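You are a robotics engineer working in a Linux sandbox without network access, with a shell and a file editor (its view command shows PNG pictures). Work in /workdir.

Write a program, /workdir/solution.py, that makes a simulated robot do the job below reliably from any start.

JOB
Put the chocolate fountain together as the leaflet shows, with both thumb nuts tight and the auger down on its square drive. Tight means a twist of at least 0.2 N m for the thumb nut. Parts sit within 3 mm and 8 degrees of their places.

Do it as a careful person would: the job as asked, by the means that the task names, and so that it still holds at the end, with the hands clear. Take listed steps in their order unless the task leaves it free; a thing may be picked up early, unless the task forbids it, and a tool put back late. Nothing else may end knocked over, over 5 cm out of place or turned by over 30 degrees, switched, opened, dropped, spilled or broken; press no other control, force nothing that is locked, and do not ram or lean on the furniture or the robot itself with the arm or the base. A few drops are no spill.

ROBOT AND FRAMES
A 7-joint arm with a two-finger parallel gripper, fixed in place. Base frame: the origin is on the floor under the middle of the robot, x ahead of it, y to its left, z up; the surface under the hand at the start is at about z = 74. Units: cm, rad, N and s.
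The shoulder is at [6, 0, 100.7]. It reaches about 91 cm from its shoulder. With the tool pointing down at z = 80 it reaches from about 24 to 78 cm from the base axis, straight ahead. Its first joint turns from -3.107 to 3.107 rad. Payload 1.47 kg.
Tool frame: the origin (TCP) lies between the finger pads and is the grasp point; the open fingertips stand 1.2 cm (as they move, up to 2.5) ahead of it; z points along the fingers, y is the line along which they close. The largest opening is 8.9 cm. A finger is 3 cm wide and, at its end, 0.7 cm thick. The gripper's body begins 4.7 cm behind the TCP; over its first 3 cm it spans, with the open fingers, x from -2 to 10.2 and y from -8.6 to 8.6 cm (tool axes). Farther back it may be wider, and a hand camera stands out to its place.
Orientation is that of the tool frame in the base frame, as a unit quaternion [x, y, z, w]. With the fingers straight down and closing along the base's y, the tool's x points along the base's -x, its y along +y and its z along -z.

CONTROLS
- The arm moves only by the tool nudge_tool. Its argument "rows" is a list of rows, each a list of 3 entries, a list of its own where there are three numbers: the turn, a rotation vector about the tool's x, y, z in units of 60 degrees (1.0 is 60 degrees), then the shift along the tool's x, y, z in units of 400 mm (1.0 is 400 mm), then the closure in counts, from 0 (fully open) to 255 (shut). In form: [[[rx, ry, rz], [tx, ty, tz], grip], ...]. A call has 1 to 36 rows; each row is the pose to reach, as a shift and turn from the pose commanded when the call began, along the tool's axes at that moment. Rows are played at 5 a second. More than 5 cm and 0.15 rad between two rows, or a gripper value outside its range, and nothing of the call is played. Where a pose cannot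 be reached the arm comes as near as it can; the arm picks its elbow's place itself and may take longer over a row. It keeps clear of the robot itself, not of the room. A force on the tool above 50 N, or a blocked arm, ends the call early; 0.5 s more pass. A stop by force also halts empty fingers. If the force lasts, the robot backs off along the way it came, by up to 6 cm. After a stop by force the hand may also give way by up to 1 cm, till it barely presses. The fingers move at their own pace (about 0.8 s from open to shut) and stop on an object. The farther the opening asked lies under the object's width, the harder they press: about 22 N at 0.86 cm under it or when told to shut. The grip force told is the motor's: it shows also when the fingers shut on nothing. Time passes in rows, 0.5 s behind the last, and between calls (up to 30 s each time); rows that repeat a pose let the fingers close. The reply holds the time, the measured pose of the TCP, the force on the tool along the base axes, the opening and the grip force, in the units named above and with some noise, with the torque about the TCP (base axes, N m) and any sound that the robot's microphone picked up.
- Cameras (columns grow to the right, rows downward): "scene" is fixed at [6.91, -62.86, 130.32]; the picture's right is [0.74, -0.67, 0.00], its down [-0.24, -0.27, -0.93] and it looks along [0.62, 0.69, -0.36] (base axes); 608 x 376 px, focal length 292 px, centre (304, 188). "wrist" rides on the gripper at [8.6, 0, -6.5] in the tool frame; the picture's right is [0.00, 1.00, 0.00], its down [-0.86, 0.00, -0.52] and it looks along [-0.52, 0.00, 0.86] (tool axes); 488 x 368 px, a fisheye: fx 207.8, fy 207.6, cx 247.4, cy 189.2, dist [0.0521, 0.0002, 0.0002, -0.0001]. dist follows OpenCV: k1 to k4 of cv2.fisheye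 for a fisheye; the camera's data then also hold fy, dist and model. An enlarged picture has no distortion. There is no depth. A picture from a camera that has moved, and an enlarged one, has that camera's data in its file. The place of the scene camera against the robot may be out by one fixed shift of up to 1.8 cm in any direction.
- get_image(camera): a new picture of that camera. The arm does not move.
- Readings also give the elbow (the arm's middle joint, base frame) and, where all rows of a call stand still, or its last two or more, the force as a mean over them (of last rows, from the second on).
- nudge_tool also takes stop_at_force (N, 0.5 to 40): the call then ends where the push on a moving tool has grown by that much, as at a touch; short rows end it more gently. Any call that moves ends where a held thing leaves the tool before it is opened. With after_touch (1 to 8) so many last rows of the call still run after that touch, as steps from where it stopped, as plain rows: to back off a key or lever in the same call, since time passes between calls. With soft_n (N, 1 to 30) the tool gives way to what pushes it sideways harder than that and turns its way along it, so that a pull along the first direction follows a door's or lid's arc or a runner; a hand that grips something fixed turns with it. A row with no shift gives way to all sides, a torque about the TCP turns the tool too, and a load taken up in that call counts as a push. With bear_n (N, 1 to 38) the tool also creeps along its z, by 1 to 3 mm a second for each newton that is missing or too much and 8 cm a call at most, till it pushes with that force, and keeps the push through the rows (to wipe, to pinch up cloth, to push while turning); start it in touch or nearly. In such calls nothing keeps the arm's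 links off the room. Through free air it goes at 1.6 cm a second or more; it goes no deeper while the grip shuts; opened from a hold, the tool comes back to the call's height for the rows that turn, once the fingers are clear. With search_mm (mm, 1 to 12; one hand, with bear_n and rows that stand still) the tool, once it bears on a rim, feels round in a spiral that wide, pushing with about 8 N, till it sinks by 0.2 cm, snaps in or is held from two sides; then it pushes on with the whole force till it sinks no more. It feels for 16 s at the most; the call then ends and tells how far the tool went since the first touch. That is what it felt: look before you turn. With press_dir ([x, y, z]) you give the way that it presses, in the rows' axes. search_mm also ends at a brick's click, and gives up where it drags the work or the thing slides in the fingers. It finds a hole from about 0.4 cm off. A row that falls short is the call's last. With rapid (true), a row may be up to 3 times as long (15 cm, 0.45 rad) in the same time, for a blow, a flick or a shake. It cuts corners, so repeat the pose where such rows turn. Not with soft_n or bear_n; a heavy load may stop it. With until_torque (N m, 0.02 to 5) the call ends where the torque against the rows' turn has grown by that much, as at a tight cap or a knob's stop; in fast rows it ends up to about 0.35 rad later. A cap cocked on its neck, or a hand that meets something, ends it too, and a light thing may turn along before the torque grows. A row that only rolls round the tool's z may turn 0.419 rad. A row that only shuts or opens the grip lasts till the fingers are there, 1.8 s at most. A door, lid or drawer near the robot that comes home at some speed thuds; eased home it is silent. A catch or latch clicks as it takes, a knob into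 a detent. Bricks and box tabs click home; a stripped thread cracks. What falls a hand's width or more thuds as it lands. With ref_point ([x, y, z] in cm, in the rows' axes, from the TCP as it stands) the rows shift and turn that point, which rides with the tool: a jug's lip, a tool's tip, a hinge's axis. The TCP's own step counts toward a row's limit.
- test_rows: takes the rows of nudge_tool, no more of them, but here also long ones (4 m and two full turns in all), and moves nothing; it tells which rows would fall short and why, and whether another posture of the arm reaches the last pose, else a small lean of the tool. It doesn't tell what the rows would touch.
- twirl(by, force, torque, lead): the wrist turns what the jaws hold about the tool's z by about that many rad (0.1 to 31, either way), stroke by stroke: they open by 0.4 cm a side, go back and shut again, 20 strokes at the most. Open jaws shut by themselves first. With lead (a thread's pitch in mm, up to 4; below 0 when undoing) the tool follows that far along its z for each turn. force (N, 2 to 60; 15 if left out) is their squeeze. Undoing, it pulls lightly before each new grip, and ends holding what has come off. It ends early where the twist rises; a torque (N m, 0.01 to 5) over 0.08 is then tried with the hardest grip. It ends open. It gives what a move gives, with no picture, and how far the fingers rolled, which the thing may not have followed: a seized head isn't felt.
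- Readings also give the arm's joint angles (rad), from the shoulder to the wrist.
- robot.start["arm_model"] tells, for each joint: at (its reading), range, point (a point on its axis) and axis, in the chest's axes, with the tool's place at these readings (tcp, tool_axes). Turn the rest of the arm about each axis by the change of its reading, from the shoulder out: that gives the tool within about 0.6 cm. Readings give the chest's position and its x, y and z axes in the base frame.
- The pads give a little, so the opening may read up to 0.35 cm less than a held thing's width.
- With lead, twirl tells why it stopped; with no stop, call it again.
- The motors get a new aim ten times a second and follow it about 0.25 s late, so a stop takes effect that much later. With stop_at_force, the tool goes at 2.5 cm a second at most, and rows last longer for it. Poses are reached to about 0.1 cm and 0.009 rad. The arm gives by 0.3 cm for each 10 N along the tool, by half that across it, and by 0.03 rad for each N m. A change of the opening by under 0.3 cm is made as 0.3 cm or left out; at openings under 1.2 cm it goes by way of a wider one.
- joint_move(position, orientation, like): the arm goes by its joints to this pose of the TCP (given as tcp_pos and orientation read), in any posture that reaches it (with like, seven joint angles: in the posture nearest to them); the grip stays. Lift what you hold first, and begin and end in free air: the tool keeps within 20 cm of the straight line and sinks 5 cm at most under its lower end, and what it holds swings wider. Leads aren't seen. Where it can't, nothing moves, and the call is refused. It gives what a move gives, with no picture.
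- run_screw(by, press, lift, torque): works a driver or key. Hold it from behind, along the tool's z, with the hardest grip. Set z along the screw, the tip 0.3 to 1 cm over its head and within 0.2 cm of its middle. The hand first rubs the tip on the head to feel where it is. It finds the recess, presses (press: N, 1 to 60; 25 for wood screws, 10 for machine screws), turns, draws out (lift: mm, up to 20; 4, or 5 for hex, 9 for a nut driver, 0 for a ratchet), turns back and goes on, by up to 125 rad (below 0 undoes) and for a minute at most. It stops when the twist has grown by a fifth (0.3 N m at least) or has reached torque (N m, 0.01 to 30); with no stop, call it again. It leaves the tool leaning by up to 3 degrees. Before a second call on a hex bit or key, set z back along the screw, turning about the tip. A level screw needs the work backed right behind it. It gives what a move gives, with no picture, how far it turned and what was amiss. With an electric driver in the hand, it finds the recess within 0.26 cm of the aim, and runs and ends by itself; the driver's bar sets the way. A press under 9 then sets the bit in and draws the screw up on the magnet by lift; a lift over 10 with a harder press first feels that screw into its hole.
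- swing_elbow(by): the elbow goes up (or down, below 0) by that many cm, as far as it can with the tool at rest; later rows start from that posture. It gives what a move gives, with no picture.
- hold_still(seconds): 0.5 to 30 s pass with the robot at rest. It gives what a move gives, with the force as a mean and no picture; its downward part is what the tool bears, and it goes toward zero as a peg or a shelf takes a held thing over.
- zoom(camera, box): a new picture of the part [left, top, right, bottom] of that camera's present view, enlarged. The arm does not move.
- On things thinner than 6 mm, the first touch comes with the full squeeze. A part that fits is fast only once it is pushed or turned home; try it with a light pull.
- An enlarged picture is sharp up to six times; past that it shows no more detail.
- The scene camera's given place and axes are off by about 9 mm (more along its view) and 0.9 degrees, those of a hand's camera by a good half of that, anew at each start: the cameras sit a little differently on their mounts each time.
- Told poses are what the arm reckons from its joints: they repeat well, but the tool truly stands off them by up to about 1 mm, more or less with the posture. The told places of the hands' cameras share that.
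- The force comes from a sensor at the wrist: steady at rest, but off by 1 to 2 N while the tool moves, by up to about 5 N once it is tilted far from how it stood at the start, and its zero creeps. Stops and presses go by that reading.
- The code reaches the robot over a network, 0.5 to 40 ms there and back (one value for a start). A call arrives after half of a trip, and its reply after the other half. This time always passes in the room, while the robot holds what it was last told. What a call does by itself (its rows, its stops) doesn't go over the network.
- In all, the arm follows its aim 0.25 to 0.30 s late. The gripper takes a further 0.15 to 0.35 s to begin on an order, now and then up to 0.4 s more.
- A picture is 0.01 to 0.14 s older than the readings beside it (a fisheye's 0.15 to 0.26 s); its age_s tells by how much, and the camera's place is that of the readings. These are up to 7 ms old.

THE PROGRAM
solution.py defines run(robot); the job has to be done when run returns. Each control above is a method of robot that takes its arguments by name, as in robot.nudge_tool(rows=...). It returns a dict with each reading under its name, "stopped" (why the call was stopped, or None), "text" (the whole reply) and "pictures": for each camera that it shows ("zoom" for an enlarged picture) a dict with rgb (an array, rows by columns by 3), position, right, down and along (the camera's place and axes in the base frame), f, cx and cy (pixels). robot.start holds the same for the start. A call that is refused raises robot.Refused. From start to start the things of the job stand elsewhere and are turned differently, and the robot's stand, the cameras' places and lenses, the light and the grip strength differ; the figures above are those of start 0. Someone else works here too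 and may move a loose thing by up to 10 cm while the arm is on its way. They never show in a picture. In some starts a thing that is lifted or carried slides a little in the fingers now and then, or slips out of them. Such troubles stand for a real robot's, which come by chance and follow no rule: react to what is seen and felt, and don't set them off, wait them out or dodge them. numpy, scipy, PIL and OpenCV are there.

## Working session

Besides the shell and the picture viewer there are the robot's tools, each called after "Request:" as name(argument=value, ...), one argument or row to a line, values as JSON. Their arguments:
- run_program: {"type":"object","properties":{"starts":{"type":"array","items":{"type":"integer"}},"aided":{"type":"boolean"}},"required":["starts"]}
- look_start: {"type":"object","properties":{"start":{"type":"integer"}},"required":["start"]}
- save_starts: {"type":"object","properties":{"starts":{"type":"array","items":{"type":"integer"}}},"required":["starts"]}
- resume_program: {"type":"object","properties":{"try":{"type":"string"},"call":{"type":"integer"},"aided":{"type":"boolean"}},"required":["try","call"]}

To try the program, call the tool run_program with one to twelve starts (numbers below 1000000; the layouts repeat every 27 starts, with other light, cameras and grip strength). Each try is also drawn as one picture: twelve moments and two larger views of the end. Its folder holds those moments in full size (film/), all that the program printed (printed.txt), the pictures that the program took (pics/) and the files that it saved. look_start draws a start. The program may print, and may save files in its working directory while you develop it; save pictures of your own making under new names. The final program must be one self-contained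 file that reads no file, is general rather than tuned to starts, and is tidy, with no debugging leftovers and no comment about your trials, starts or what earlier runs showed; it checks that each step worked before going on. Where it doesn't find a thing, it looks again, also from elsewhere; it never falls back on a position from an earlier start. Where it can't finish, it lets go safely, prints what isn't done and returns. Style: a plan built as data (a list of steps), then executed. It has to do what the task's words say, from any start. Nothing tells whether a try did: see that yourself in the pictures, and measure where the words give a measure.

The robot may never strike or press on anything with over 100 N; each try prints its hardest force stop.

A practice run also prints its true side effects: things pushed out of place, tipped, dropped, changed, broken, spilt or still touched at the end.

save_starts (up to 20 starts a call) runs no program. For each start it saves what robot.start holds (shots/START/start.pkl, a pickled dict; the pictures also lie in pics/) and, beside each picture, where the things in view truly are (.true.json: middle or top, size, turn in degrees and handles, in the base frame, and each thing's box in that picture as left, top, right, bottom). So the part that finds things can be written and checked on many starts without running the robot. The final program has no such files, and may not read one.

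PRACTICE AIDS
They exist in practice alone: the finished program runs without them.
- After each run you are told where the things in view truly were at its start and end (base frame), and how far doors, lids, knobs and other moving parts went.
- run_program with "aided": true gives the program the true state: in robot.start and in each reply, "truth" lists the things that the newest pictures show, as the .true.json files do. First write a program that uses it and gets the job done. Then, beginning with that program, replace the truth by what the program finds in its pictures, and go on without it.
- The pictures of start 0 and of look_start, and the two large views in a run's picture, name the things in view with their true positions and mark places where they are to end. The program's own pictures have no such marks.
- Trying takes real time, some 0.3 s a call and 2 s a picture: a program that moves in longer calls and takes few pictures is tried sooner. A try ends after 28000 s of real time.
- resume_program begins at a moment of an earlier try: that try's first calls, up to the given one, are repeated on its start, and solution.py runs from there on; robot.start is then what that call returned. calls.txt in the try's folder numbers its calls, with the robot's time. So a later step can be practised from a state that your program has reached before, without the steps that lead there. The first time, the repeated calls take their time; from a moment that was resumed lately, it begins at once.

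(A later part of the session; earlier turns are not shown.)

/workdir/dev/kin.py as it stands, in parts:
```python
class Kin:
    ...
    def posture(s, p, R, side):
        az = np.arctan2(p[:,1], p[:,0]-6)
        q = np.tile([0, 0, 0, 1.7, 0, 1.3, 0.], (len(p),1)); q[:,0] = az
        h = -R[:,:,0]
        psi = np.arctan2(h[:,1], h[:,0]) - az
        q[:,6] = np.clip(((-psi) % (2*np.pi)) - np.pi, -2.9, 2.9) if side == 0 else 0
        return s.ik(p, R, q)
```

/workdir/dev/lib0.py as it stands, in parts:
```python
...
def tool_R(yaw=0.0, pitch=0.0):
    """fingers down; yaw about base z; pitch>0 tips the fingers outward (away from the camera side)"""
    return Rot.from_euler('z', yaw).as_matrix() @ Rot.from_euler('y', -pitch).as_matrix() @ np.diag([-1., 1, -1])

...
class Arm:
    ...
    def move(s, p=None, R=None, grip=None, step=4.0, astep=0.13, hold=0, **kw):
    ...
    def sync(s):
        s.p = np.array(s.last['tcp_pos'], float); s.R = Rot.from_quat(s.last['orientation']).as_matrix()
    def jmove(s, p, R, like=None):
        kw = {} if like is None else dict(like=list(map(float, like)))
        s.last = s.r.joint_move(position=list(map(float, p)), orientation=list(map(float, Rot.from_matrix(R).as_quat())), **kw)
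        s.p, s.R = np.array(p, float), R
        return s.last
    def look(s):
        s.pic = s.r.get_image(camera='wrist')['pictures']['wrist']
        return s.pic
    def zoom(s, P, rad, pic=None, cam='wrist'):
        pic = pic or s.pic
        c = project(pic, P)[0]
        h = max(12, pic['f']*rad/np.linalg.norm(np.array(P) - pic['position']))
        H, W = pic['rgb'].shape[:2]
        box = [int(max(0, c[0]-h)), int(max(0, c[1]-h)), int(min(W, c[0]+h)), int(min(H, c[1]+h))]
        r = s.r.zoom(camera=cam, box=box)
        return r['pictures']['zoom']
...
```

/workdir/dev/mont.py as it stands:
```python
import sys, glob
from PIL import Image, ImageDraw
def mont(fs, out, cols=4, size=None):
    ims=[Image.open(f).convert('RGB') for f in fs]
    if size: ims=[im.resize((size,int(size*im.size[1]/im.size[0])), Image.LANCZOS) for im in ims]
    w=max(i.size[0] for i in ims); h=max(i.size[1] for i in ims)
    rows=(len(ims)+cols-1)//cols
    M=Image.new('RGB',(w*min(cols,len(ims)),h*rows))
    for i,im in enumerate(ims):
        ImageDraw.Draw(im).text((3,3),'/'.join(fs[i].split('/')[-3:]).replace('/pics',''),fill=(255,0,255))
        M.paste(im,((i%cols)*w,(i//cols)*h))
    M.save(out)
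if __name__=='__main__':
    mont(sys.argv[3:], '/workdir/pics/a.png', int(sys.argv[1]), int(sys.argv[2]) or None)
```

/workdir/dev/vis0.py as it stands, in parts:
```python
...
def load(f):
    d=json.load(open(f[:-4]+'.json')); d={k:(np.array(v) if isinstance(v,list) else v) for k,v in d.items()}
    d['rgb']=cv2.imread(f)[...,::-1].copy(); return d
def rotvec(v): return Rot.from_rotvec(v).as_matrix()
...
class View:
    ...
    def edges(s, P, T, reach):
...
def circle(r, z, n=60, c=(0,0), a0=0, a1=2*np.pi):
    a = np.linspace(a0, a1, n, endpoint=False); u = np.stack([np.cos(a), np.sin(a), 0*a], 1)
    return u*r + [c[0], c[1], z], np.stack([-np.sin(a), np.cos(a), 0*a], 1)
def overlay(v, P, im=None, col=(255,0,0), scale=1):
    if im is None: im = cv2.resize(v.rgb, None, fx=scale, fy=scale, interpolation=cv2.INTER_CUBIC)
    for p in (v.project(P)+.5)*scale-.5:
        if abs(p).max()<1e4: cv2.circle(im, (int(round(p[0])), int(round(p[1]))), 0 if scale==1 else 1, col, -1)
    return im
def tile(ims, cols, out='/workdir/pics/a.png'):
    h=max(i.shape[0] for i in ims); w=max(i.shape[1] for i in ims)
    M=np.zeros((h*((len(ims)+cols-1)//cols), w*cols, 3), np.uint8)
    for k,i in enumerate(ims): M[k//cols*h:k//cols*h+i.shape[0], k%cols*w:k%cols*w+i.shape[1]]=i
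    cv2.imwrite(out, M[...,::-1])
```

View /workdir/pics/a.png

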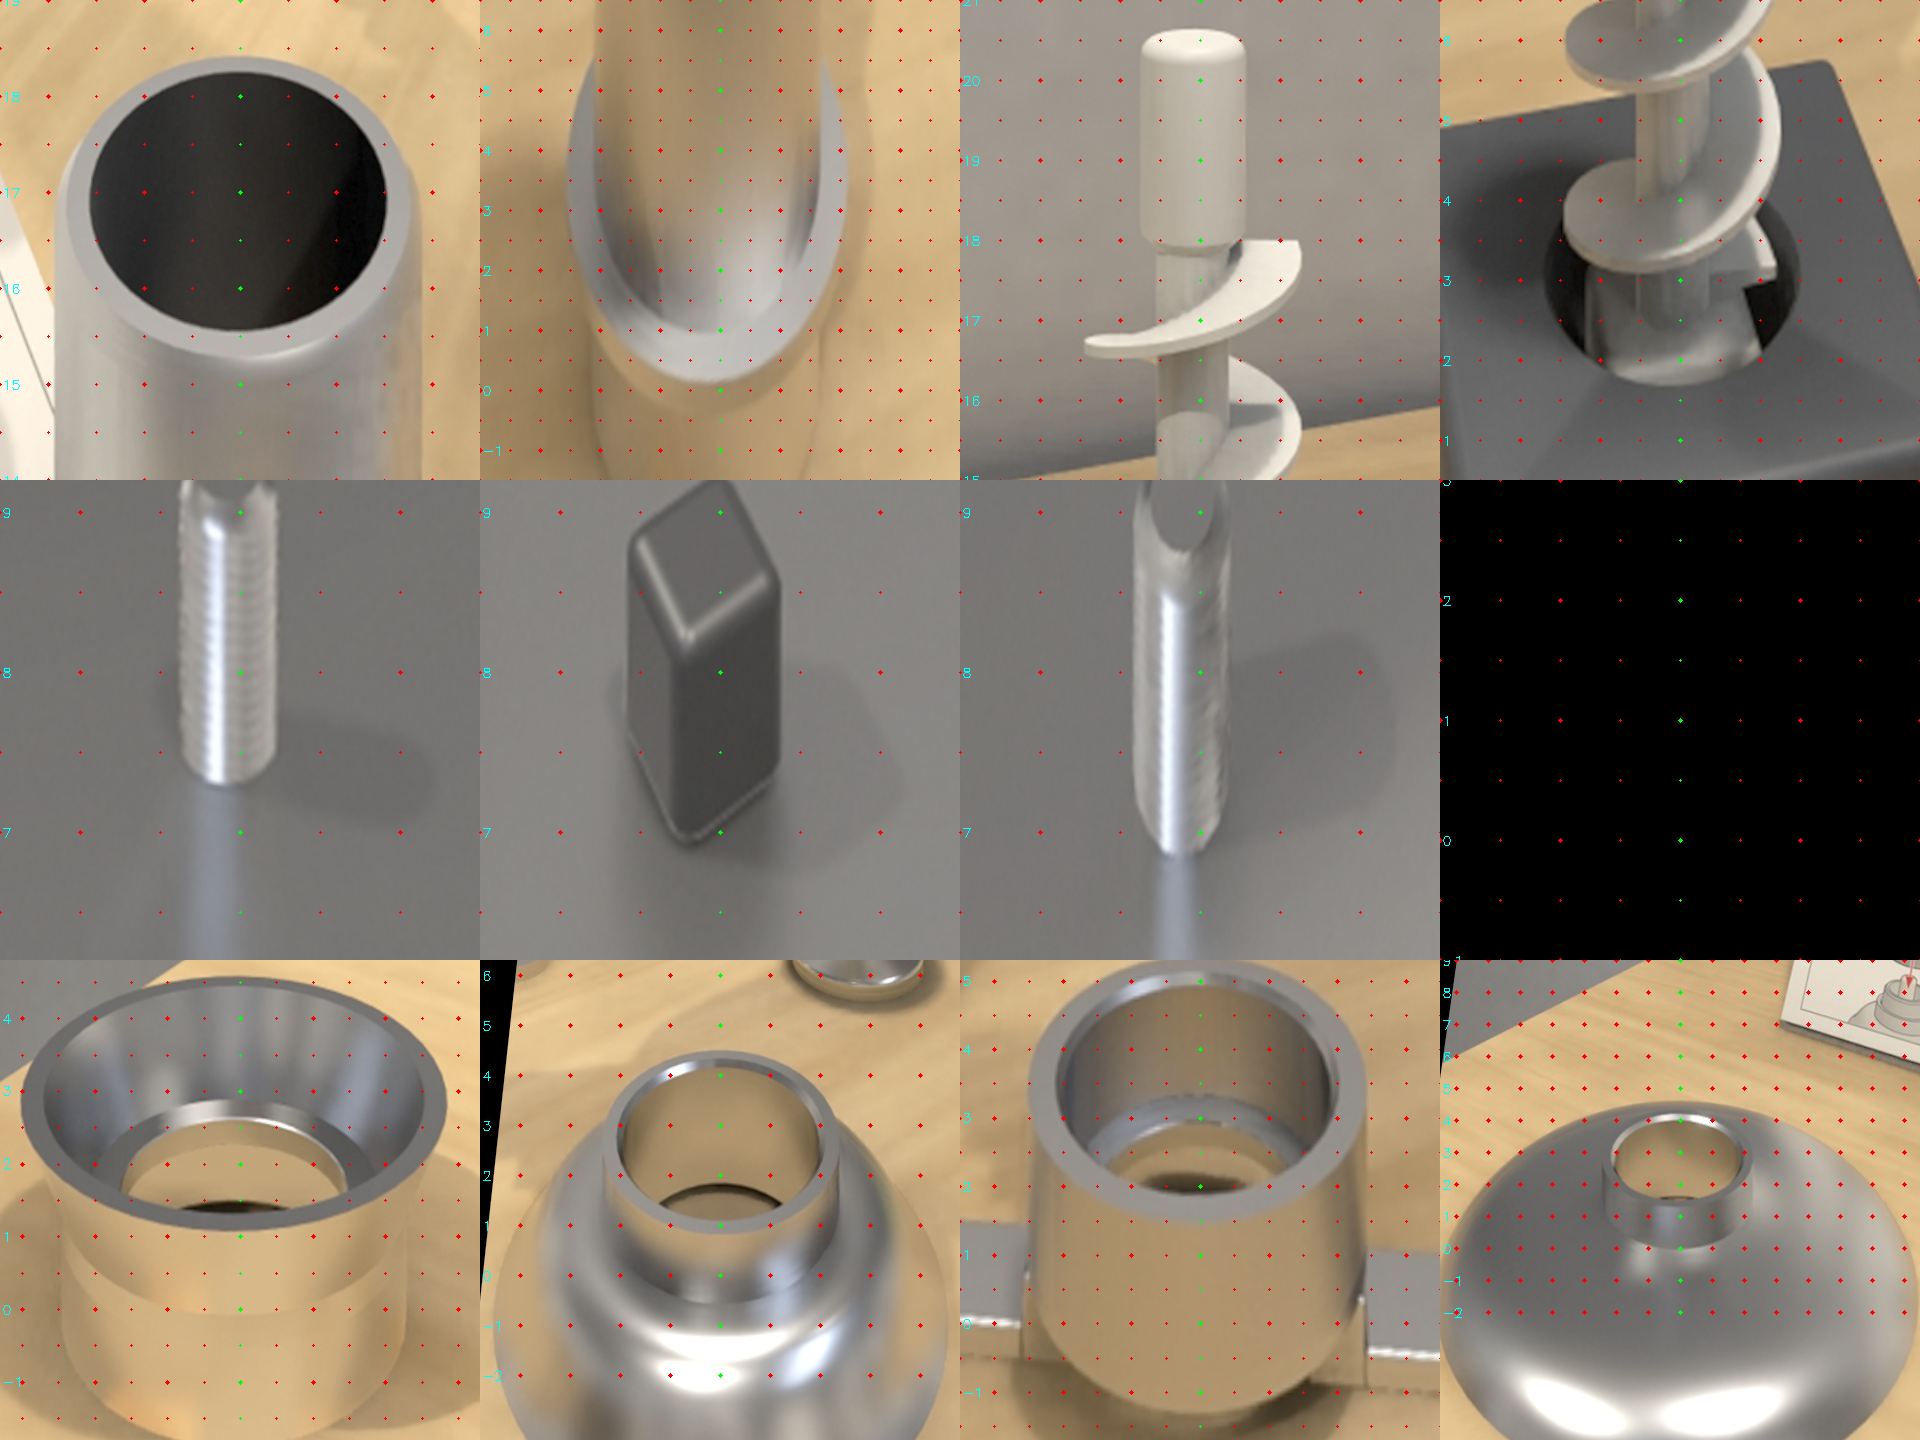

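```bash
cd /workdir/dev; cat > shape0.py <<'E'
from vis0 import *
def segment(a, b, step=0.25):
    a, b = np.array(a, float), np.array(b, float); n = max(2, int(np.linalg.norm(b-a)/step))
    return a + np.outer((np.arange(n)+.5)/n, b-a), np.tile((b-a)/np.linalg.norm(b-a), (n,1))
class Lathe:
    def __init__(s, prof, c=(0,0)):
        s.prof = prof; s.c = np.array([c[0], c[1], 0.]); pts = np.array([p[:2] for p in prof])
        s.mask = np.zeros((int(pts[:,1].max()*50)+4, int(pts[:,0].max()*50)+4), np.uint8)
        cv2.fillPoly(s.mask, [np.round(pts*50+[0,1]).astype(np.int32)], 1)
        s.mask = cv2.erode(s.mask, np.ones((3,3), np.uint8))
    def inside(s, P):
        P = P - s.c
        return s.mask[np.clip(np.round(P[...,2]*50+1).astype(int), 0, len(s.mask)-1), np.clip(np.round(np.hypot(P[...,0], P[...,1])*50).astype(int), 0, s.mask.shape[1]-1)] > 0
    def lines(s, eye):
        out = [circle(p[0], p[1], 60, s.c) for p in s.prof if 'e' in p[2:] or 'ew' in p[2:]]
        e = eye - s.c
        for a, b in zip(s.prof, s.prof[1:]):
            if 'w' in a[2:] or 'ew' in a[2:]:
                c = (a[0] + (b[0]-a[0])/(b[1]-a[1])*(e[2]-a[1]))/np.hypot(e[0], e[1])
                if abs(c) < 1:
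                    for k in (1,-1):
                        f = np.arctan2(e[1], e[0]) + k*np.arccos(c)
                        P=np.array([[p[0]*np.cos(f), p[0]*np.sin(f), p[1]] for p in (a,b)])+s.c
                        out.append(segment(P[0],P[1],np.linalg.norm(P[1]-P[0])/10.5))
        return out
def outline(lathes, eye, extra=()):
    P, T = map(np.vstack, zip(*([l for la in lathes for l in la.lines(eye)]+list(extra))))
    d = eye - P; d /= np.linalg.norm(d, axis=1, keepdims=True)
    Q = P[:,None] + d[:,None]*np.geomspace(0.06, 20, 150)[:,None]
    hid = np.zeros(len(P), bool)
    for la in lathes: hid |= la.inside(Q).any(1)
    return P, T, ~hid
def dimfit(name, files, c, yaw, make, dims, cal, reach=(8,6,5,4,3,3,2,2,2)):
    V=[View(load(f),cal) for f in files]; keys=list(dims); x0=np.array([dims[k] for k in keys],float); x=x0.copy(); off=np.zeros((len(V),3)); yw=np.radians(yaw)
    for rc in reach:
        n=len(x)+1+3*len(V); pri=np.r_[np.full(len(x),1/.1**2),1/.02**2,np.full(3*len(V),1/.04**2)]
        H=np.diag(pri); b=-pri*np.r_[x-x0,yw-np.radians(yaw),off.ravel()]; R=rotvec([0,0,yw]); ims=[]
        for i,v in enumerate(V):
            o=np.array([c[0],c[1],74])+off[i]; eye=(v.p-o)@R
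            f=lambda x:outline(*(lambda m:(m[0],eye,m[1]))(make(**dict(zip(keys,x)))))
            P,T,vis=f(x); W=P@R.T+o; d,w,g=v.edges(W,T@R.T,rc); w=w*vis/(1+(d/(rc/3))**2)
            J=np.zeros((len(P),n))
            for k in range(len(x)):
                x2=x.copy(); x2[k]+=1e-4; J[:,k]=((f(x2)[0]-P)@R.T*g).sum(1)/1e-4
            J[:,len(x)]=np.cross(W-o,g)[:,2]; J[:,len(x)+1+3*i:len(x)+4+3*i]=g
            w=w*.1; H+=J.T@(J*w[:,None]); b+=J.T@(w*d); ims.append(overlay(v,W[vis]))
        dx=np.linalg.solve(H,b); x+=dx[:len(x)]; yw+=dx[len(x)]; off+=dx[len(x)+1:].reshape(-1,3)
    print(name,{k:round(float(a),3) for k,a in zip(keys,x)},'yaw',round(np.degrees(yw),1),off.round(2).tolist())
    return ims
E
cat > t7.py <<'E'
from shape0 import *
cal=np.load('cal0.npy')
z4=sorted(glob.glob('/workdir/runs/004_start0/pics/*zoom.png'))[12:]
z6=lambda n:f'/workdir/runs/006_start0/pics/{n:03d}_zoom.png'
ims=[]
def tier(Rs):
    return lambda ro,ri,rb,ch,zh:([Lathe([(rb,0.1),(Rs,0,'e'),(Rs*.9,.6),(Rs*.7,1.15),(ro,zh,'ew'),(ro,2.8,'e'),(ri,2.8,'e'),(rb,2.8-ch,'e')])],[])
D=dict(ro=2.35,ri=2.07,rb=1.95,ch=.12,zh=1.5)
dimfit('small',[z4[7]],(46.3,-20.8),0,tier(4.4),D,cal)
ims+=dimfit('medium',[z6(105),z6(112)],(48.6,30.3),0,tier(5.8),D,cal)[:1]
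dimfit('large',[z6(119),z4[12]],(65,35),0,tier(7.2),D,cal)
ims+=dimfit('spacer',[z6(51),z6(58)],(49.5,-7.9),0,lambda ro,ri,rb,ch:([Lathe([(rb,0,'e'),(ro,0,'ew'),(ro,1.8,'e'),(ri,1.8,'e'),(rb,1.8-ch,'e')])],[]),dict(ro=2.35,ri=2.07,rb=1.95,ch=.12),cal)[1:]
ims+=dimfit('crown',[z4[8],z4[9]],(51.4,42.6),0,lambda ro,ri,rl,zl,rw,zw,r2,z2:([Lathe([(1.95,0),(rw,0,'ew'),(rw,zw,'ew'),(ro,3,'e'),(ri,3,'e'),(r2,z2,'e'),(rl,zl,'e'),(rl,1.2),(1.95,1.2)])],[]),dict(ro=2.9,ri=2.6,rl=1.55,zl=1.5,rw=2.35,zw=1.5,r2=1.95,z2=1.7),cal)[:1]
def br(ro,ri,rb,ch,zb,L,rh,re,t,hw,rl,zl):
    ex=[segment((s*2.7,k*hw,t),(s*5.1,k*hw,t)) for s in (1,-1) for k in (1,-1)]
    return [Lathe([(rl,zb),(ro,zb,'ew'),(ro,3.6,'e'),(ri,3.6,'e'),(rb,3.6-ch,'e'),(rb,zl),(rl,zl,'e')])]+[Lathe([(rh,0),(re,0),(re,t,'e'),(rh,t,'e')],(s*L,0)) for s in (1,-1)],ex
ims+=dimfit('bracket',[z4[2],z4[3]],(61.2,-14.8),-114,br,dict(ro=2.45,ri=2.07,rb=1.95,ch=.12,zb=.9,L=6.1,rh=.42,re=1.0,t=.4,hw=.75,rl=1.55,zl=1.3),cal)
def base(zf,rf,ri,L,zs,rt,a,zd):
    ex=[segment(rotvec([0,0,k*np.pi/2])@[a,-.25,zd],rotvec([0,0,k*np.pi/2])@[a,.25,zd],.06) for k in range(4)]
    return [Lathe([(0,0),(7.8,0),(7.8,7),(11.3,9.9,'e'),(ri,9.9,'e'),(rf,zf,'e'),(0,zf)])]+[Lathe([(0,zf),(.3,zf,'ew'),(.3,zs-.1),(rt,zs,'e'),(0,zs)],(s*L,0)) for s in (1,-1)],ex
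ims+=dimfit('base',[z6(n) for n in (85,95,86,88,96,98,87,97)]+z4[:2],(52.8,9.6),-85,base,dict(zf=7.5,rf=8.5,ri=10.9,L=6.05,zs=9.2,rt=.21,a=.38,zd=8.7),cal,(12,10,8,6,5,4,3,3,2,2))[1:8:2]
ims+=dimfit('nut',[z6(127)],(36.7,34.1),-175,lambda rh,r:([Lathe([(.3,0),(.7,0),(.7,.5),(1.25,.5),(1.25,2),(rh,2,'e')])],[segment(rotvec([0,0,k*np.pi/6])@[r,0,2],rotvec([0,0,(k+1)*np.pi/6])@[r,0,2],.1) for k in range(12)]),dict(rh=.38,r=1.3),cal,(20,15,10,8,6,4,3,2))
ims+=dimfit('column',[z6(67),'/workdir/runs/003_start0/pics/007_zoom.png'],(73.6,7.9),0,lambda ro,rt,ri,zc,rc:([Lathe([(ri,0),(ro,0,'e'),(ro,zc-.4),(rc,zc-.4),(rc,zc,'e'),(ro,zc,'ew'),(ro,14,'w'),(ro,16.85),(rt,17,'e'),(ri,17,'e')])],[]),dict(ro=1.9,rt=1.78,ri=1.55,zc=3.4,rc=2.35),cal,(12,10,8,6,5,4,3,3,2,2))
tile(ims,4)
E
python3 t7.py
```

```text
small {'ro': 2.356, 'ri': 2.081, 'rb': 1.96, 'ch': 0.108, 'zh': 1.579} yaw -0.0 [[0.03, -0.03, 0.07]]
medium {'ro': 2.353, 'ri': 2.077, 'rb': 2.019, 'ch': 0.174, 'zh': 1.515} yaw -0.0 [[-0.07, -0.01, 0.01], [-0.08, -0.01, 0.03]]
large {'ro': 2.257, 'ri': 1.969, 'rb': 1.951, 'ch': 0.026, 'zh': 1.583} yaw -0.0 [[-0.04, -0.0, -0.01], [-0.01, 0.05, 0.04]]
spacer {'ro': 2.361, 'ri': 2.087, 'rb': 1.966, 'ch': 0.114} yaw -0.0 [[0.07, 0.01, 0.01], [0.03, 0.01, 0.03]]
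crown {'ro': 2.907, 'ri': 2.602, 'rl': 1.558, 'zl': 1.558, 'rw': 2.355, 'zw': 1.586, 'r2': 2.0, 'z2': 1.612} yaw -0.0 [[-0.03, 0.07, 0.01], [-0.03, 0.08, 0.06]]
bracket {'ro': 2.464, 'ri': 2.06, 'rb': 1.952, 'ch': 0.129, 'zb': 0.894, 'L': 6.026, 'rh': 0.426, 're': 1.056, 't': 0.492, 'hw': 0.791, 'rl': 1.547, 'zl': 1.287} yaw -113.9 [[0.04, 0.01, 0.0], [0.05, 0.03, 0.04]]
base {'zf': 7.567, 'rf': 8.479, 'ri': 10.884, 'L': 6.011, 'zs': 9.21, 'rt': 0.22, 'a': 0.377, 'zd': 8.691} yaw -85.2 [[-0.04, 0.05, -0.0], [-0.05, 0.04, 0.0], [-0.04, 0.05, 0.02], [-0.04, 0.06, -0.01], [-0.07, 0.03, 0.01], [0.02, -0.04, -0.01], [-0.01, -0.02, -0.0], [-0.03, 0.02, 0.0], [0.05, 0.01, 0.0], [0.03, 0.03, 0.01]]
nut {'rh': 0.375, 'r': 1.292} yaw -175.1 [[-0.03, -0.01, 0.01]]
column {'ro': 1.902, 'rt': 1.785, 'ri': 1.541, 'zc': 3.36, 'rc': 2.354} yaw -0.0 [[0.03, -0.01, 0.03], [-0.01, 0.0, -0.01]]
```

View /workdir/pics/a.png

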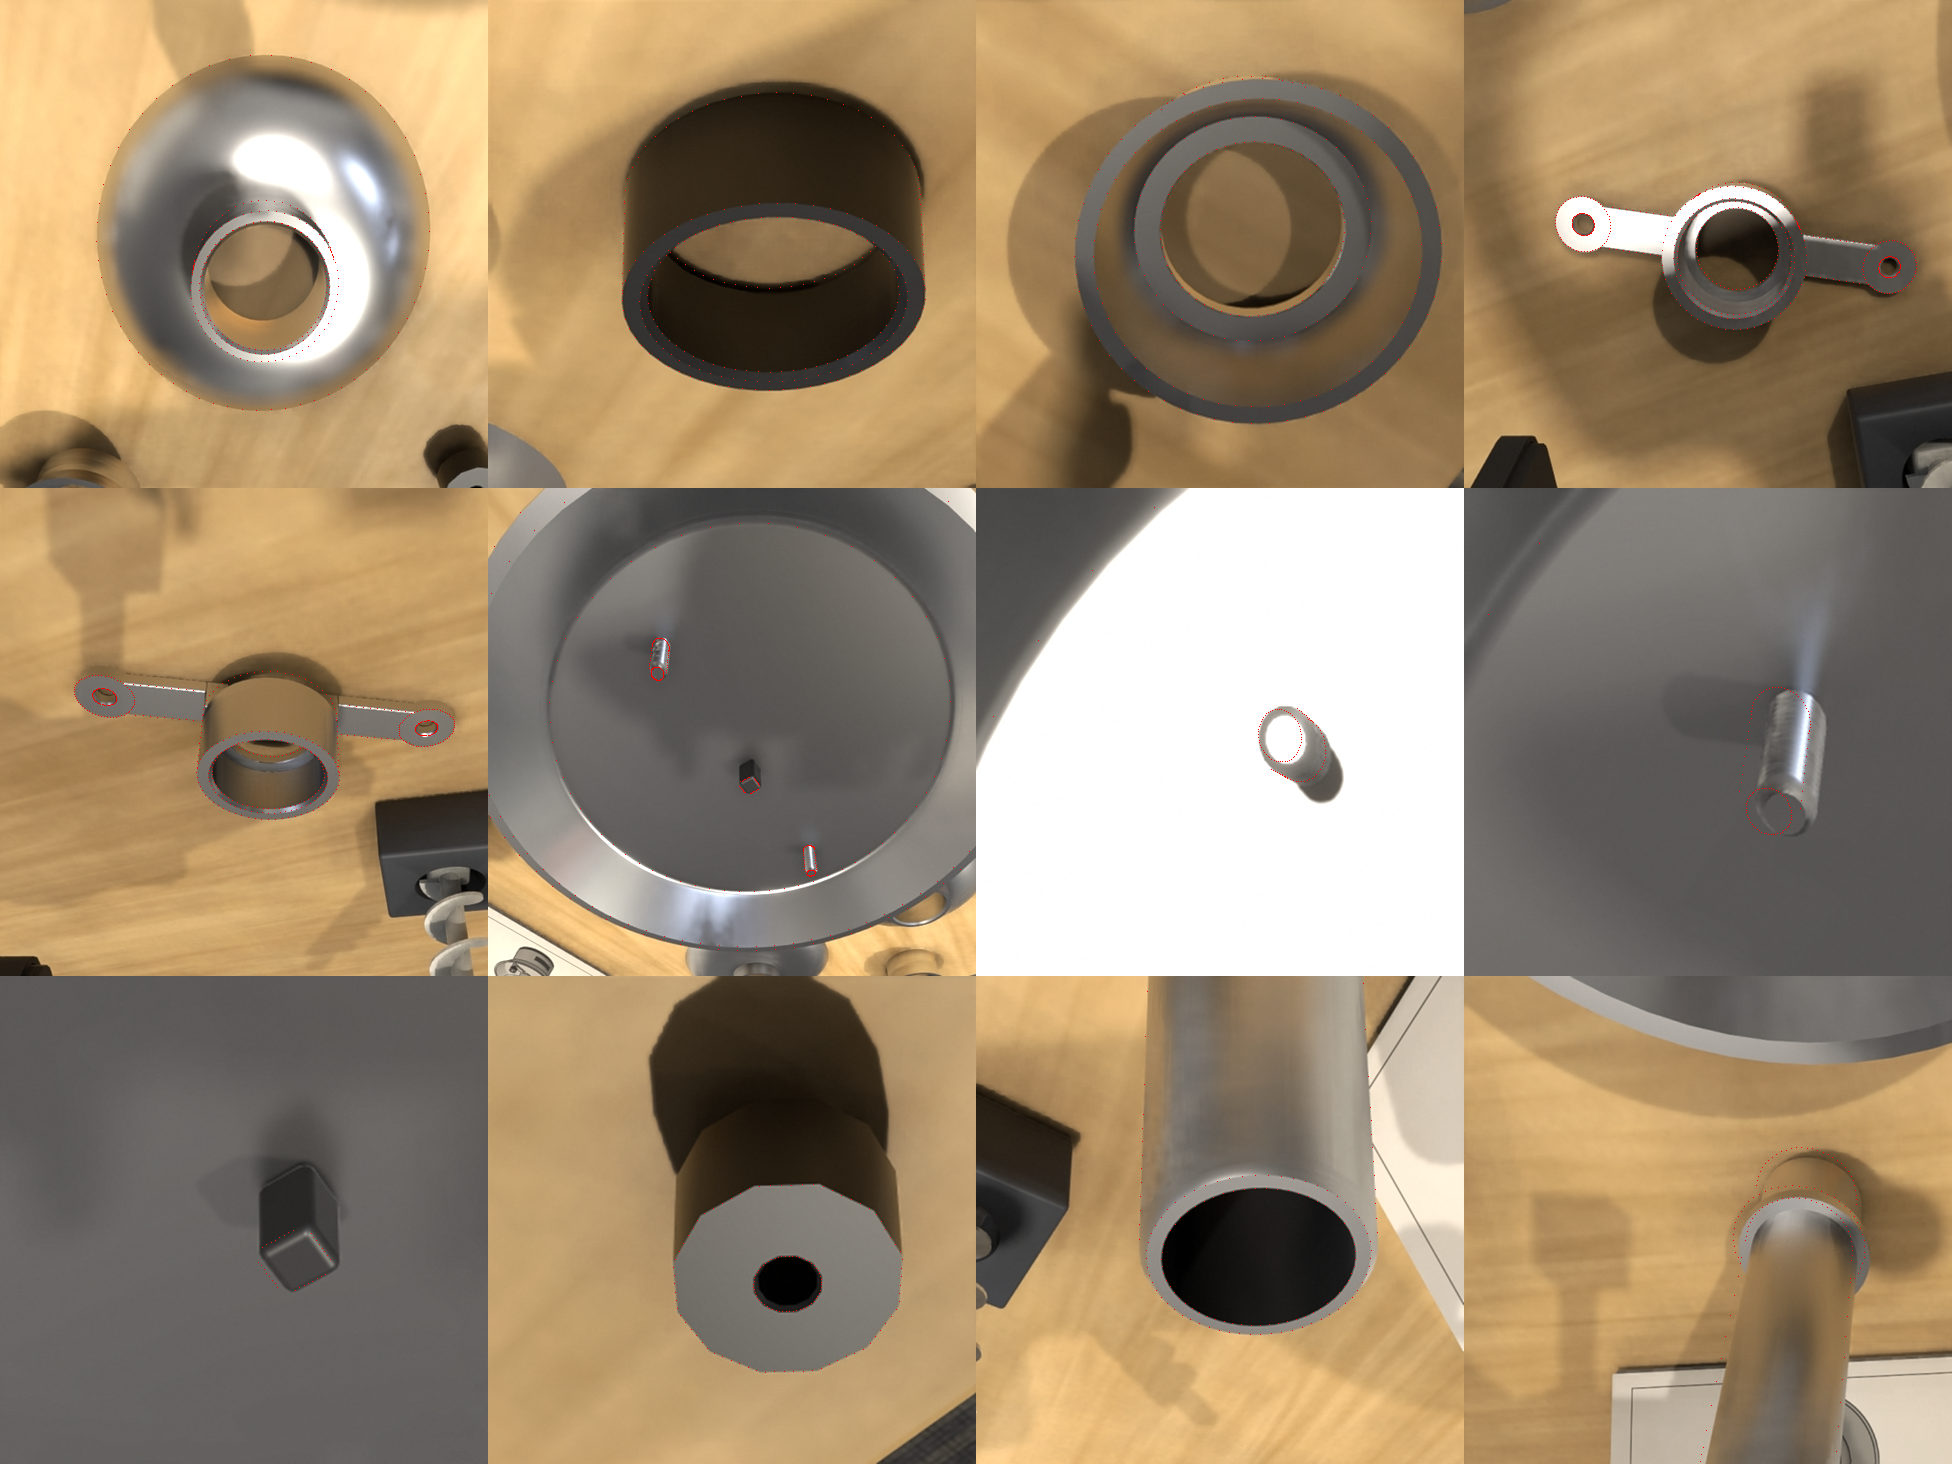

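```bash
cd /workdir; cat > dev/lib1.py <<'E'
def tip_z(w): return 1.2 + np.sqrt(5.5**2 - (w/2-0.89)**2) - 4.204
def counts(w): return int(np.clip(round(255*(1-w/8.9)),0,255))
class Arm2(Arm):
    def rep(s, tag=''):
        r=s.last
        print(f"[{tag}] t={r['clock']} p={r['tcp_pos']} F={r.get('mean force', r['wrist_force'])} T={r['wrist_torque']} w={r['grip_width']} gf={r['gripper_force']} stop={r['stopped']}", [l for l in r['text'].split('\n') if l.split(':')[0] not in ('clock','tcp_pos','orientation','wrist_force','wrist_torque','grip_width','gripper_force','joint angles','elbow','chest position','chest axes','mean force',"joints allow a turn about the tool's z of")])
    def go(s,p,R):
        q,e=s.K.posture(np.array([p]),np.array([R]),0)
        s.jmove(p,R,q[0]); s.move(hold=2)
    def exact(s,p,R=None,n=3):
        R=s.R if R is None else R; p=np.array(p,float)
        s.move(p,R,hold=3)
        for i in range(n):
            s.sync(); e=p-s.p; er=Rot.from_matrix(s.R.T@R).as_rotvec()
            print('   exact',i,e.round(3),(er*1000).round(1))
            if np.linalg.norm(e)<0.025 and np.linalg.norm(er)<0.003: break
            s.move(p,R,hold=3)
        s.p,s.R=p,R
    def truth(s,name):
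        r=s.r.get_image(camera='scene'); T=[t for t in r['truth'] if t['name']==name]
        print('   TRUTH',[(t['centre'],t['yaw'],t['tilt'],t['foot_top_z']) for t in T]); return T
    def snap(s,off=(0,0,2),rad=4,scene=True):
        s.look(); s.zoom(s.p+s.R@np.array(off),rad)
        if scene: s.zoom(s.p+s.R@np.array(off),max(rad,7),pic=s.scene,cam='scene')
def begin(robot):
    A=Arm2(robot); A.K=Kin(robot.start) if 'arm_model' in robot.start else None
    A.scene=robot.get_image(camera='scene')['pictures']['scene']
    return A
E
cat > dev/e1.py <<'E'
def run(robot):
    A=begin(robot)
    B=np.array([52.76,9.64]); by=np.radians(-85.2); FZ=81.55
    c=np.array([61.24,-14.78]); y=np.radians(-113.9)
    # fingers close across the arms: heading along the arms
    R=tool_R(y+np.pi,0); zt=74+1.4+tip_z(4.7)
    A.go([c[0],c[1],102],R); A.move([c[0],c[1],zt+10],grip=counts(7),hold=3); A.snap((0,0,12),8,False)
    A.exact([c[0],c[1],zt]); A.rep('at'); A.move(grip=255,hold=7); A.rep('shut')
    A.move([c[0],c[1],zt+12],hold=3); A.rep('lift'); A.snap((0,0,2),8); A.truth('column bracket')
    R=tool_R(by+np.pi,0); z=FZ+zt-74
    A.move([B[0],B[1],z+6],R); A.exact([B[0],B[1],z+2.2]); A.snap((0,0,3),8)
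    A.move([B[0],B[1],z-0.3],step=0.3,stop_at_force=4); A.rep('down'); print(z); A.truth('column bracket')
    A.move(grip=counts(6.5),hold=5); A.move(A.p+[0,0,12],hold=2); A.truth('column bracket'); A.snap((0,0,13),8)
    for c,k in (((37.57,14.19),1),((36.7,34.1),-1)):
        yn=np.radians(159 if k==1 else -175); R=tool_R(yn-np.radians(15+60),0); zt=74+0.65+tip_z(2.5)
        A.move([c[0],c[1],A.p[2]],R,grip=counts(4.5)); A.exact([c[0],c[1],zt]); A.move(grip=255,hold=7); A.rep('shut')
        A.move([c[0],c[1],zt+14],hold=3); A.snap((0,0,1.5),2.5,False)
        S=B+k*6*np.array([np.cos(by),np.sin(by)]); z=83.2+zt-74
        A.move([S[0],S[1],z+3],tool_R(np.radians(185),0)); A.exact([S[0],S[1],z+.5]); A.snap((0,0,2.5),2.5)
        A.move([S[0],S[1],z-0.8],step=0.2,stop_at_force=3); A.rep('down'); print(z); A.truth('thumb nut')
        for i in range(4):
            A.last=robot.twirl(by=31,force=15,torque=0.35,lead=1.0); A.rep('twirl'); A.sync(); A.truth('thumb nut')
            if A.last['stopped']: break
        A.move(grip=counts(4.5),hold=4); A.move(A.p+[0,0,12],hold=2); A.snap((0,0,13),6); A.truth('fountain base')
E
cat dev/lib0.py dev/kin.py dev/lib1.py dev/e1.py > solution.py
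```

```text
(no output)
```

Request:
run_program(
  starts=[0],
  aided=true,
)

```text
start 0: the program ran to its end; ended at 253 s after 87 calls; force stops 4, the hardest at 193 N; side effects: none; picture: runs/007_start0/film.png
truly, at the start (base frame, cm): fountain base middle [52.8, 9.6, 78.9], turned -85.0 degrees; column bracket middle [61.2, -14.8, 75.8], turned -114.0 degrees; white auger middle [71.5, -9.5, 84.5], turned -95.0 degrees; steel column middle [73.6, 7.9, 82.5], turned -155.0 degrees; large tier middle [65.0, 35.0, 75.4], turned -79.0 degrees; black spacer middle [49.5, -7.9, 74.9], turned -74.0 degrees; medium tier middle [48.6, 30.3, 75.4], turned -86.0 degrees; black spacer middle [42.8, -10.6, 74.9], turned -78.0 degrees; small tier middle [46.3, -20.8, 75.4], turned -69.0 degrees; steel crown middle [51.4, 42.6, 75.5], turned -74.0 degrees; thumb nut middle [36.7, 34.1, 75.0], turned -175.0 degrees; thumb nut middle [37.6, 14.2, 75.0], turned 159.0 degrees; silver trophy middle [53.5, -30.0, 78.4], turned -85.0 degrees; auger holder middle [71.5, -9.5, 75.5], turned -95.0 degrees
truly, at the end (base frame, cm): fountain base middle [52.7, 9.6, 78.9], turned -87.0 degrees; column bracket middle [52.7, 9.7, 83.2], turned -87.0 degrees; white auger middle [71.5, -9.5, 84.5], turned -95.0 degrees; steel column middle [73.6, 7.9, 82.5], turned -155.0 degrees; large tier middle [65.0, 35.0, 75.4], turned -79.0 degrees; black spacer middle [49.5, -7.9, 74.9], turned -74.0 degrees; medium tier middle [48.6, 30.3, 75.4], turned -86.0 degrees; black spacer middle [42.8, -10.6, 74.9], turned -78.0 degrees; small tier middle [46.3, -20.8, 75.4], turned -69.0 degrees; steel crown middle [51.4, 42.6, 75.5], turned -74.0 degrees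; thumb nut middle [52.4, 15.6, 82.9], turned -130.0 degrees; thumb nut middle [37.6, 14.2, 75.0], turned 159.0 degrees; auger holder middle [71.5, -9.5, 75.5], turned -95.0 degrees; fountain leaflet middle [89.9, 19.8, 87.3], turned -86.0 degrees
ws are shut, and hold nothing ['stops so far: 4, the hardest at 193 N', 'fingers rolled: 0.0', 'strokes: 0', 'stopped: the jaws are shut, and hold nothing']
   TRUTH [([36.7, 34.1, 75.0], -175.0, 0, [74.0, 76.0]), ([37.6, 14.2, 75.0], 159.0, 0, [74.0, 76.0])]
   TRUTH [([52.7, 9.6, 78.9], -87.0, 0, [74.0, 83.9])]
   exact 0 [0.08 0.07 0.1 ] [ 2.1 -3.9  6.3]
   exact 1 [ 0.   -0.01 -0.03] [ 2.1 -3.9 -3.7]
   exact 2 [ 0.    0.01 -0.03] [-1.5  8.4 -3.7]
[shut] t=67.4 p=[36.75, 34.11, 77.1] F=[0.03, -0.19, 0.11] T=[0.02, 0.0, 0.0] w=2.44 gf=21.7 stop=None ['stops so far: 4, the hardest at 193 N']
   exact 0 [-0.1  -0.07 -0.04] [ 2.2 -3.9  0.8]
   exact 1 [ 0.04 -0.08  0.04] [ 2.2 -3.9  0.8]
   exact 2 [-0.02  0.01 -0.04] [-4.2  3.8  0.8]
  stopped stopped in row 7: the force on the tool changed by as much as was asked; the commanded pose now lies on the row's line, as far along as the tool got
[down] t=79.8 p=[52.28, 15.57, 85.59] F=[0.2, -0.1, 0.7] T=[0.03, 0.01, 0.02] w=2.35 gf=22.1 stop=stopped in row 7: the force on the tool changed by as much as was asked; the commanded pose now lies on the row's line, as far along as the tool got ['stops so far: 4, the hardest at 193 N', "stopped in row 7: the force on the tool changed by as much as was asked; the commanded pose now lies on the row's line, as far along as the tool got"]
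86.33420553550977
   TRUTH [([52.4, 15.6, 83.5], -107.0, 0, [82.5, 84.5]), ([37.6, 14.2, 75.0], 159.0, 0, [74.0, 76.0])]
[twirl] t=142.6 p=[52.33, 15.49, 85.34] F=[-0.03, -0.28, 0.06] T=[0.06, 0.0, 0.0] w=3.6 gf=0.0 stop=None ['stops so far: 4, the hardest at 193 N', 'fingers rolled: 18.151', 'strokes: 7']
   TRUTH [([52.4, 15.6, 83.2], -68.0, 0, [82.2, 84.2]), ([37.6, 14.2, 75.0], 159.0, 0, [74.0, 76.0])]
[twirl] t=204.8 p=[52.33, 15.53, 85.06] F=[0.01, -0.15, -0.16] T=[0.0, 0.04, -0.01] w=3.6 gf=0.0 stop=None ['stops so far: 4, the hardest at 193 N', 'fingers rolled: 15.708', 'strokes: 6']
   TRUTH [([52.4, 15.6, 83.0], 112.0, 0, [82.0, 84.0]), ([37.6, 14.2, 75.0], 159.0, 0, [74.0, 76.0])]
[twirl] t=249.0 p=[52.4, 15.58, 84.99] F=[0.01, -0.24, -0.08] T=[0.04, 0.0, 0.0] w=3.6 gf=0.0 stop=the twist at the wrist rose to the torque asked for ['stops so far: 4, the hardest at 193 N', 'fingers rolled: 4.311', 'strokes: 5', 'stopped: the twist at the wrist rose to the torque asked for']
   TRUTH [([52.4, 15.6, 82.9], -130.0, 0, [81.9, 83.9]), ([37.6, 14.2, 75.0], 159.0, 0, [74.0, 76.0])]
   TRUTH [([52.7, 9.6, 78.9], -87.0, 0, [74.0, 83.9])]
```

```bash
cd /workdir; cut -c1-330 runs/007_start0/printed.txt | head -42; python3 dev/mont.py 4 390 runs/007_start0/pics/*zoom.png
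```

```text
   exact 0 [ 0.02 -0.04 -0.02] [ 3.4  2.2 -0.4]
   exact 1 [-0.05  0.01 -0.05] [-6.1 -1.6 -0.4]
   exact 2 [0.1  0.03 0.06] [ 1.7  1.1 -0.4]
[at] t=14.3 p=[61.3, -14.8, 77.64] F=[0.0, -0.04, 0.03] T=[0.01, -0.02, 0.0] w=7.0 gf=0.2 stop=None []
[shut] t=17.1 p=[61.3, -14.8, 77.69] F=[0.19, -0.11, 0.09] T=[0.06, 0.01, -0.01] w=4.63 gf=22.1 stop=None []
[lift] t=18.8 p=[61.31, -14.76, 89.65] F=[-0.01, -0.1, -0.88] T=[-0.01, 0.03, 0.0] w=4.63 gf=22.6 stop=None []
   TRUTH [([61.3, -14.8, 87.8], -114.0, 1, [85.9, 89.6])]
   exact 0 [-0.06  0.    0.04] [ 4.2  1.6 -0.3]
   exact 1 [-0.05 -0.01 -0.01] [-2.6 -5.8 -0.3]
   exact 2 [0.09 0.   0.02] [ 4.2  1.6 -0.3]
  stopped None
[down] t=28.6 p=[52.79, 9.63, 85.11] F=[-0.8, -0.3, 1.5] T=[0.13, 0.06, 0.05] w=4.63 gf=21.7 stop=None []
85.24867856842181
   TRUTH [([52.8, 9.6, 83.2], -85.0, 1, [81.4, 85.1])]
   TRUTH [([52.9, 9.6, 83.2], -85.0, 0, [81.4, 85.0])]
  stopped stopped in row 6: the force on the tool passed its limit at 193 N (the readings are from after the stop); the commanded pose is now the measured one
   exact 0 [-0.29 -0.08 -4.26] [-15.5   2.2  -5.6]
  stopped stopped in row 3: the force on the tool passed its limit at 68 N (the readings are from after the stop); the commanded pose is now the measured one
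   exact 1 [-0.53 -0.25 -4.05] [-67.4  12.  -10. ]
  stopped stopped in row 3: the force on the tool passed its limit at 97 N (the readings are from after the stop); the commanded pose is now the measured one
   exact 2 [-0.84 -0.29 -4.14] [-111.7    4.4  -15.8]
  stopped stopped in row 3: the force on the tool passed its limit at 61 N (the readings are from after the stop); the commanded pose is now the measured one
  pos err [0.79 0.27 3.9 ]
[shut] t=41.3 p=[38.36, 14.46, 81.03] F=[-0.25, -0.02, 0.41] T=[-0.02, 0.0, -0.01] w=0.0 gf=17.9 stop=None ['stops so far: 4, the hardest at 193 N']
   exact 0 [-0.01  0.01  0.01] [-2.  -0.1  0.8]
  stopped None
[down] t=49.9 p=[53.23, 3.67, 85.54] F=[0.1, 0.0, 0.0] T=[0.0, 0.03, 0.0] w=0.0 gf=18.2 stop=None ['stops so far: 4, the hardest at 193 N']
86.33420553550977
   TRUTH [([36.7, 34.1, 75.0], -175.0, 0, [74.0, 76.0]), ([37.6, 14.2, 75.0], 159.0, 0, [74.0, 76.0])]
[twirl] t=52.0 p=[53.25, 3.67, 85.57] F=[0.03, -0.04, 0.12] T=[-0.02, 0.02, 0.0] w=0.0 gf=17.9 stop=the jaws are shut, and hold nothing ['stops so far: 4, the hardest at 193 N', 'fingers rolled: 0.0', 'strokes: 0', 'stopped: the jaws are shut, and hold nothing']
   TRUTH [([36.7, 34.1, 75.0], -175.0, 0, [74.0, 76.0]), ([37.6, 14.2, 75.0], 159.0, 0, [74.0, 76.0])]
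   TRUTH [([52.7, 9.6, 78.9], -87.0, 0, [74.0, 83.9])]
   exact 0 [0.08 0.07 0.1 ] [ 2.1 -3.9  6.3]
   exact 1 [ 0.   -0.01 -0.03] [ 2.1 -3.9 -3.7]
   exact 2 [ 0.    0.01 -0.03] [-1.5  8.4 -3.7]
[shut] t=67.4 p=[36.75, 34.11, 77.1] F=[0.03, -0.19, 0.11] T=[0.02, 0.0, 0.0] w=2.44 gf=21.7 stop=None ['stops so far: 4, the hardest at 193 N']
   exact 0 [-0.1  -0.07 -0.04] [ 2.2 -3.9  0.8]
   exact 1 [ 0.04 -0.08  0.04] [ 2.2 -3.9  0.8]
   exact 2 [-0.02  0.01 -0.04] [-4.2  3.8  0.8]
  stopped stopped in row 7: the force on the tool changed by as much as was asked; the commanded pose now lies on the row's line, as far along as the tool got
[down] t=79.8 p=[52.28, 15.57, 85.59] F=[0.2, -0.1, 0.7] T=[0.03, 0.01, 0.02] w=2.35 gf=22.1 stop=stopped in row 7: the force on the tool changed by as much as was asked; the commanded pose now lies on the row's line, as far along as the tool got ['stops so far: 4, the hardest at 193 N', "stopped in row 7: the force on the tool 
86.33420553550977
```

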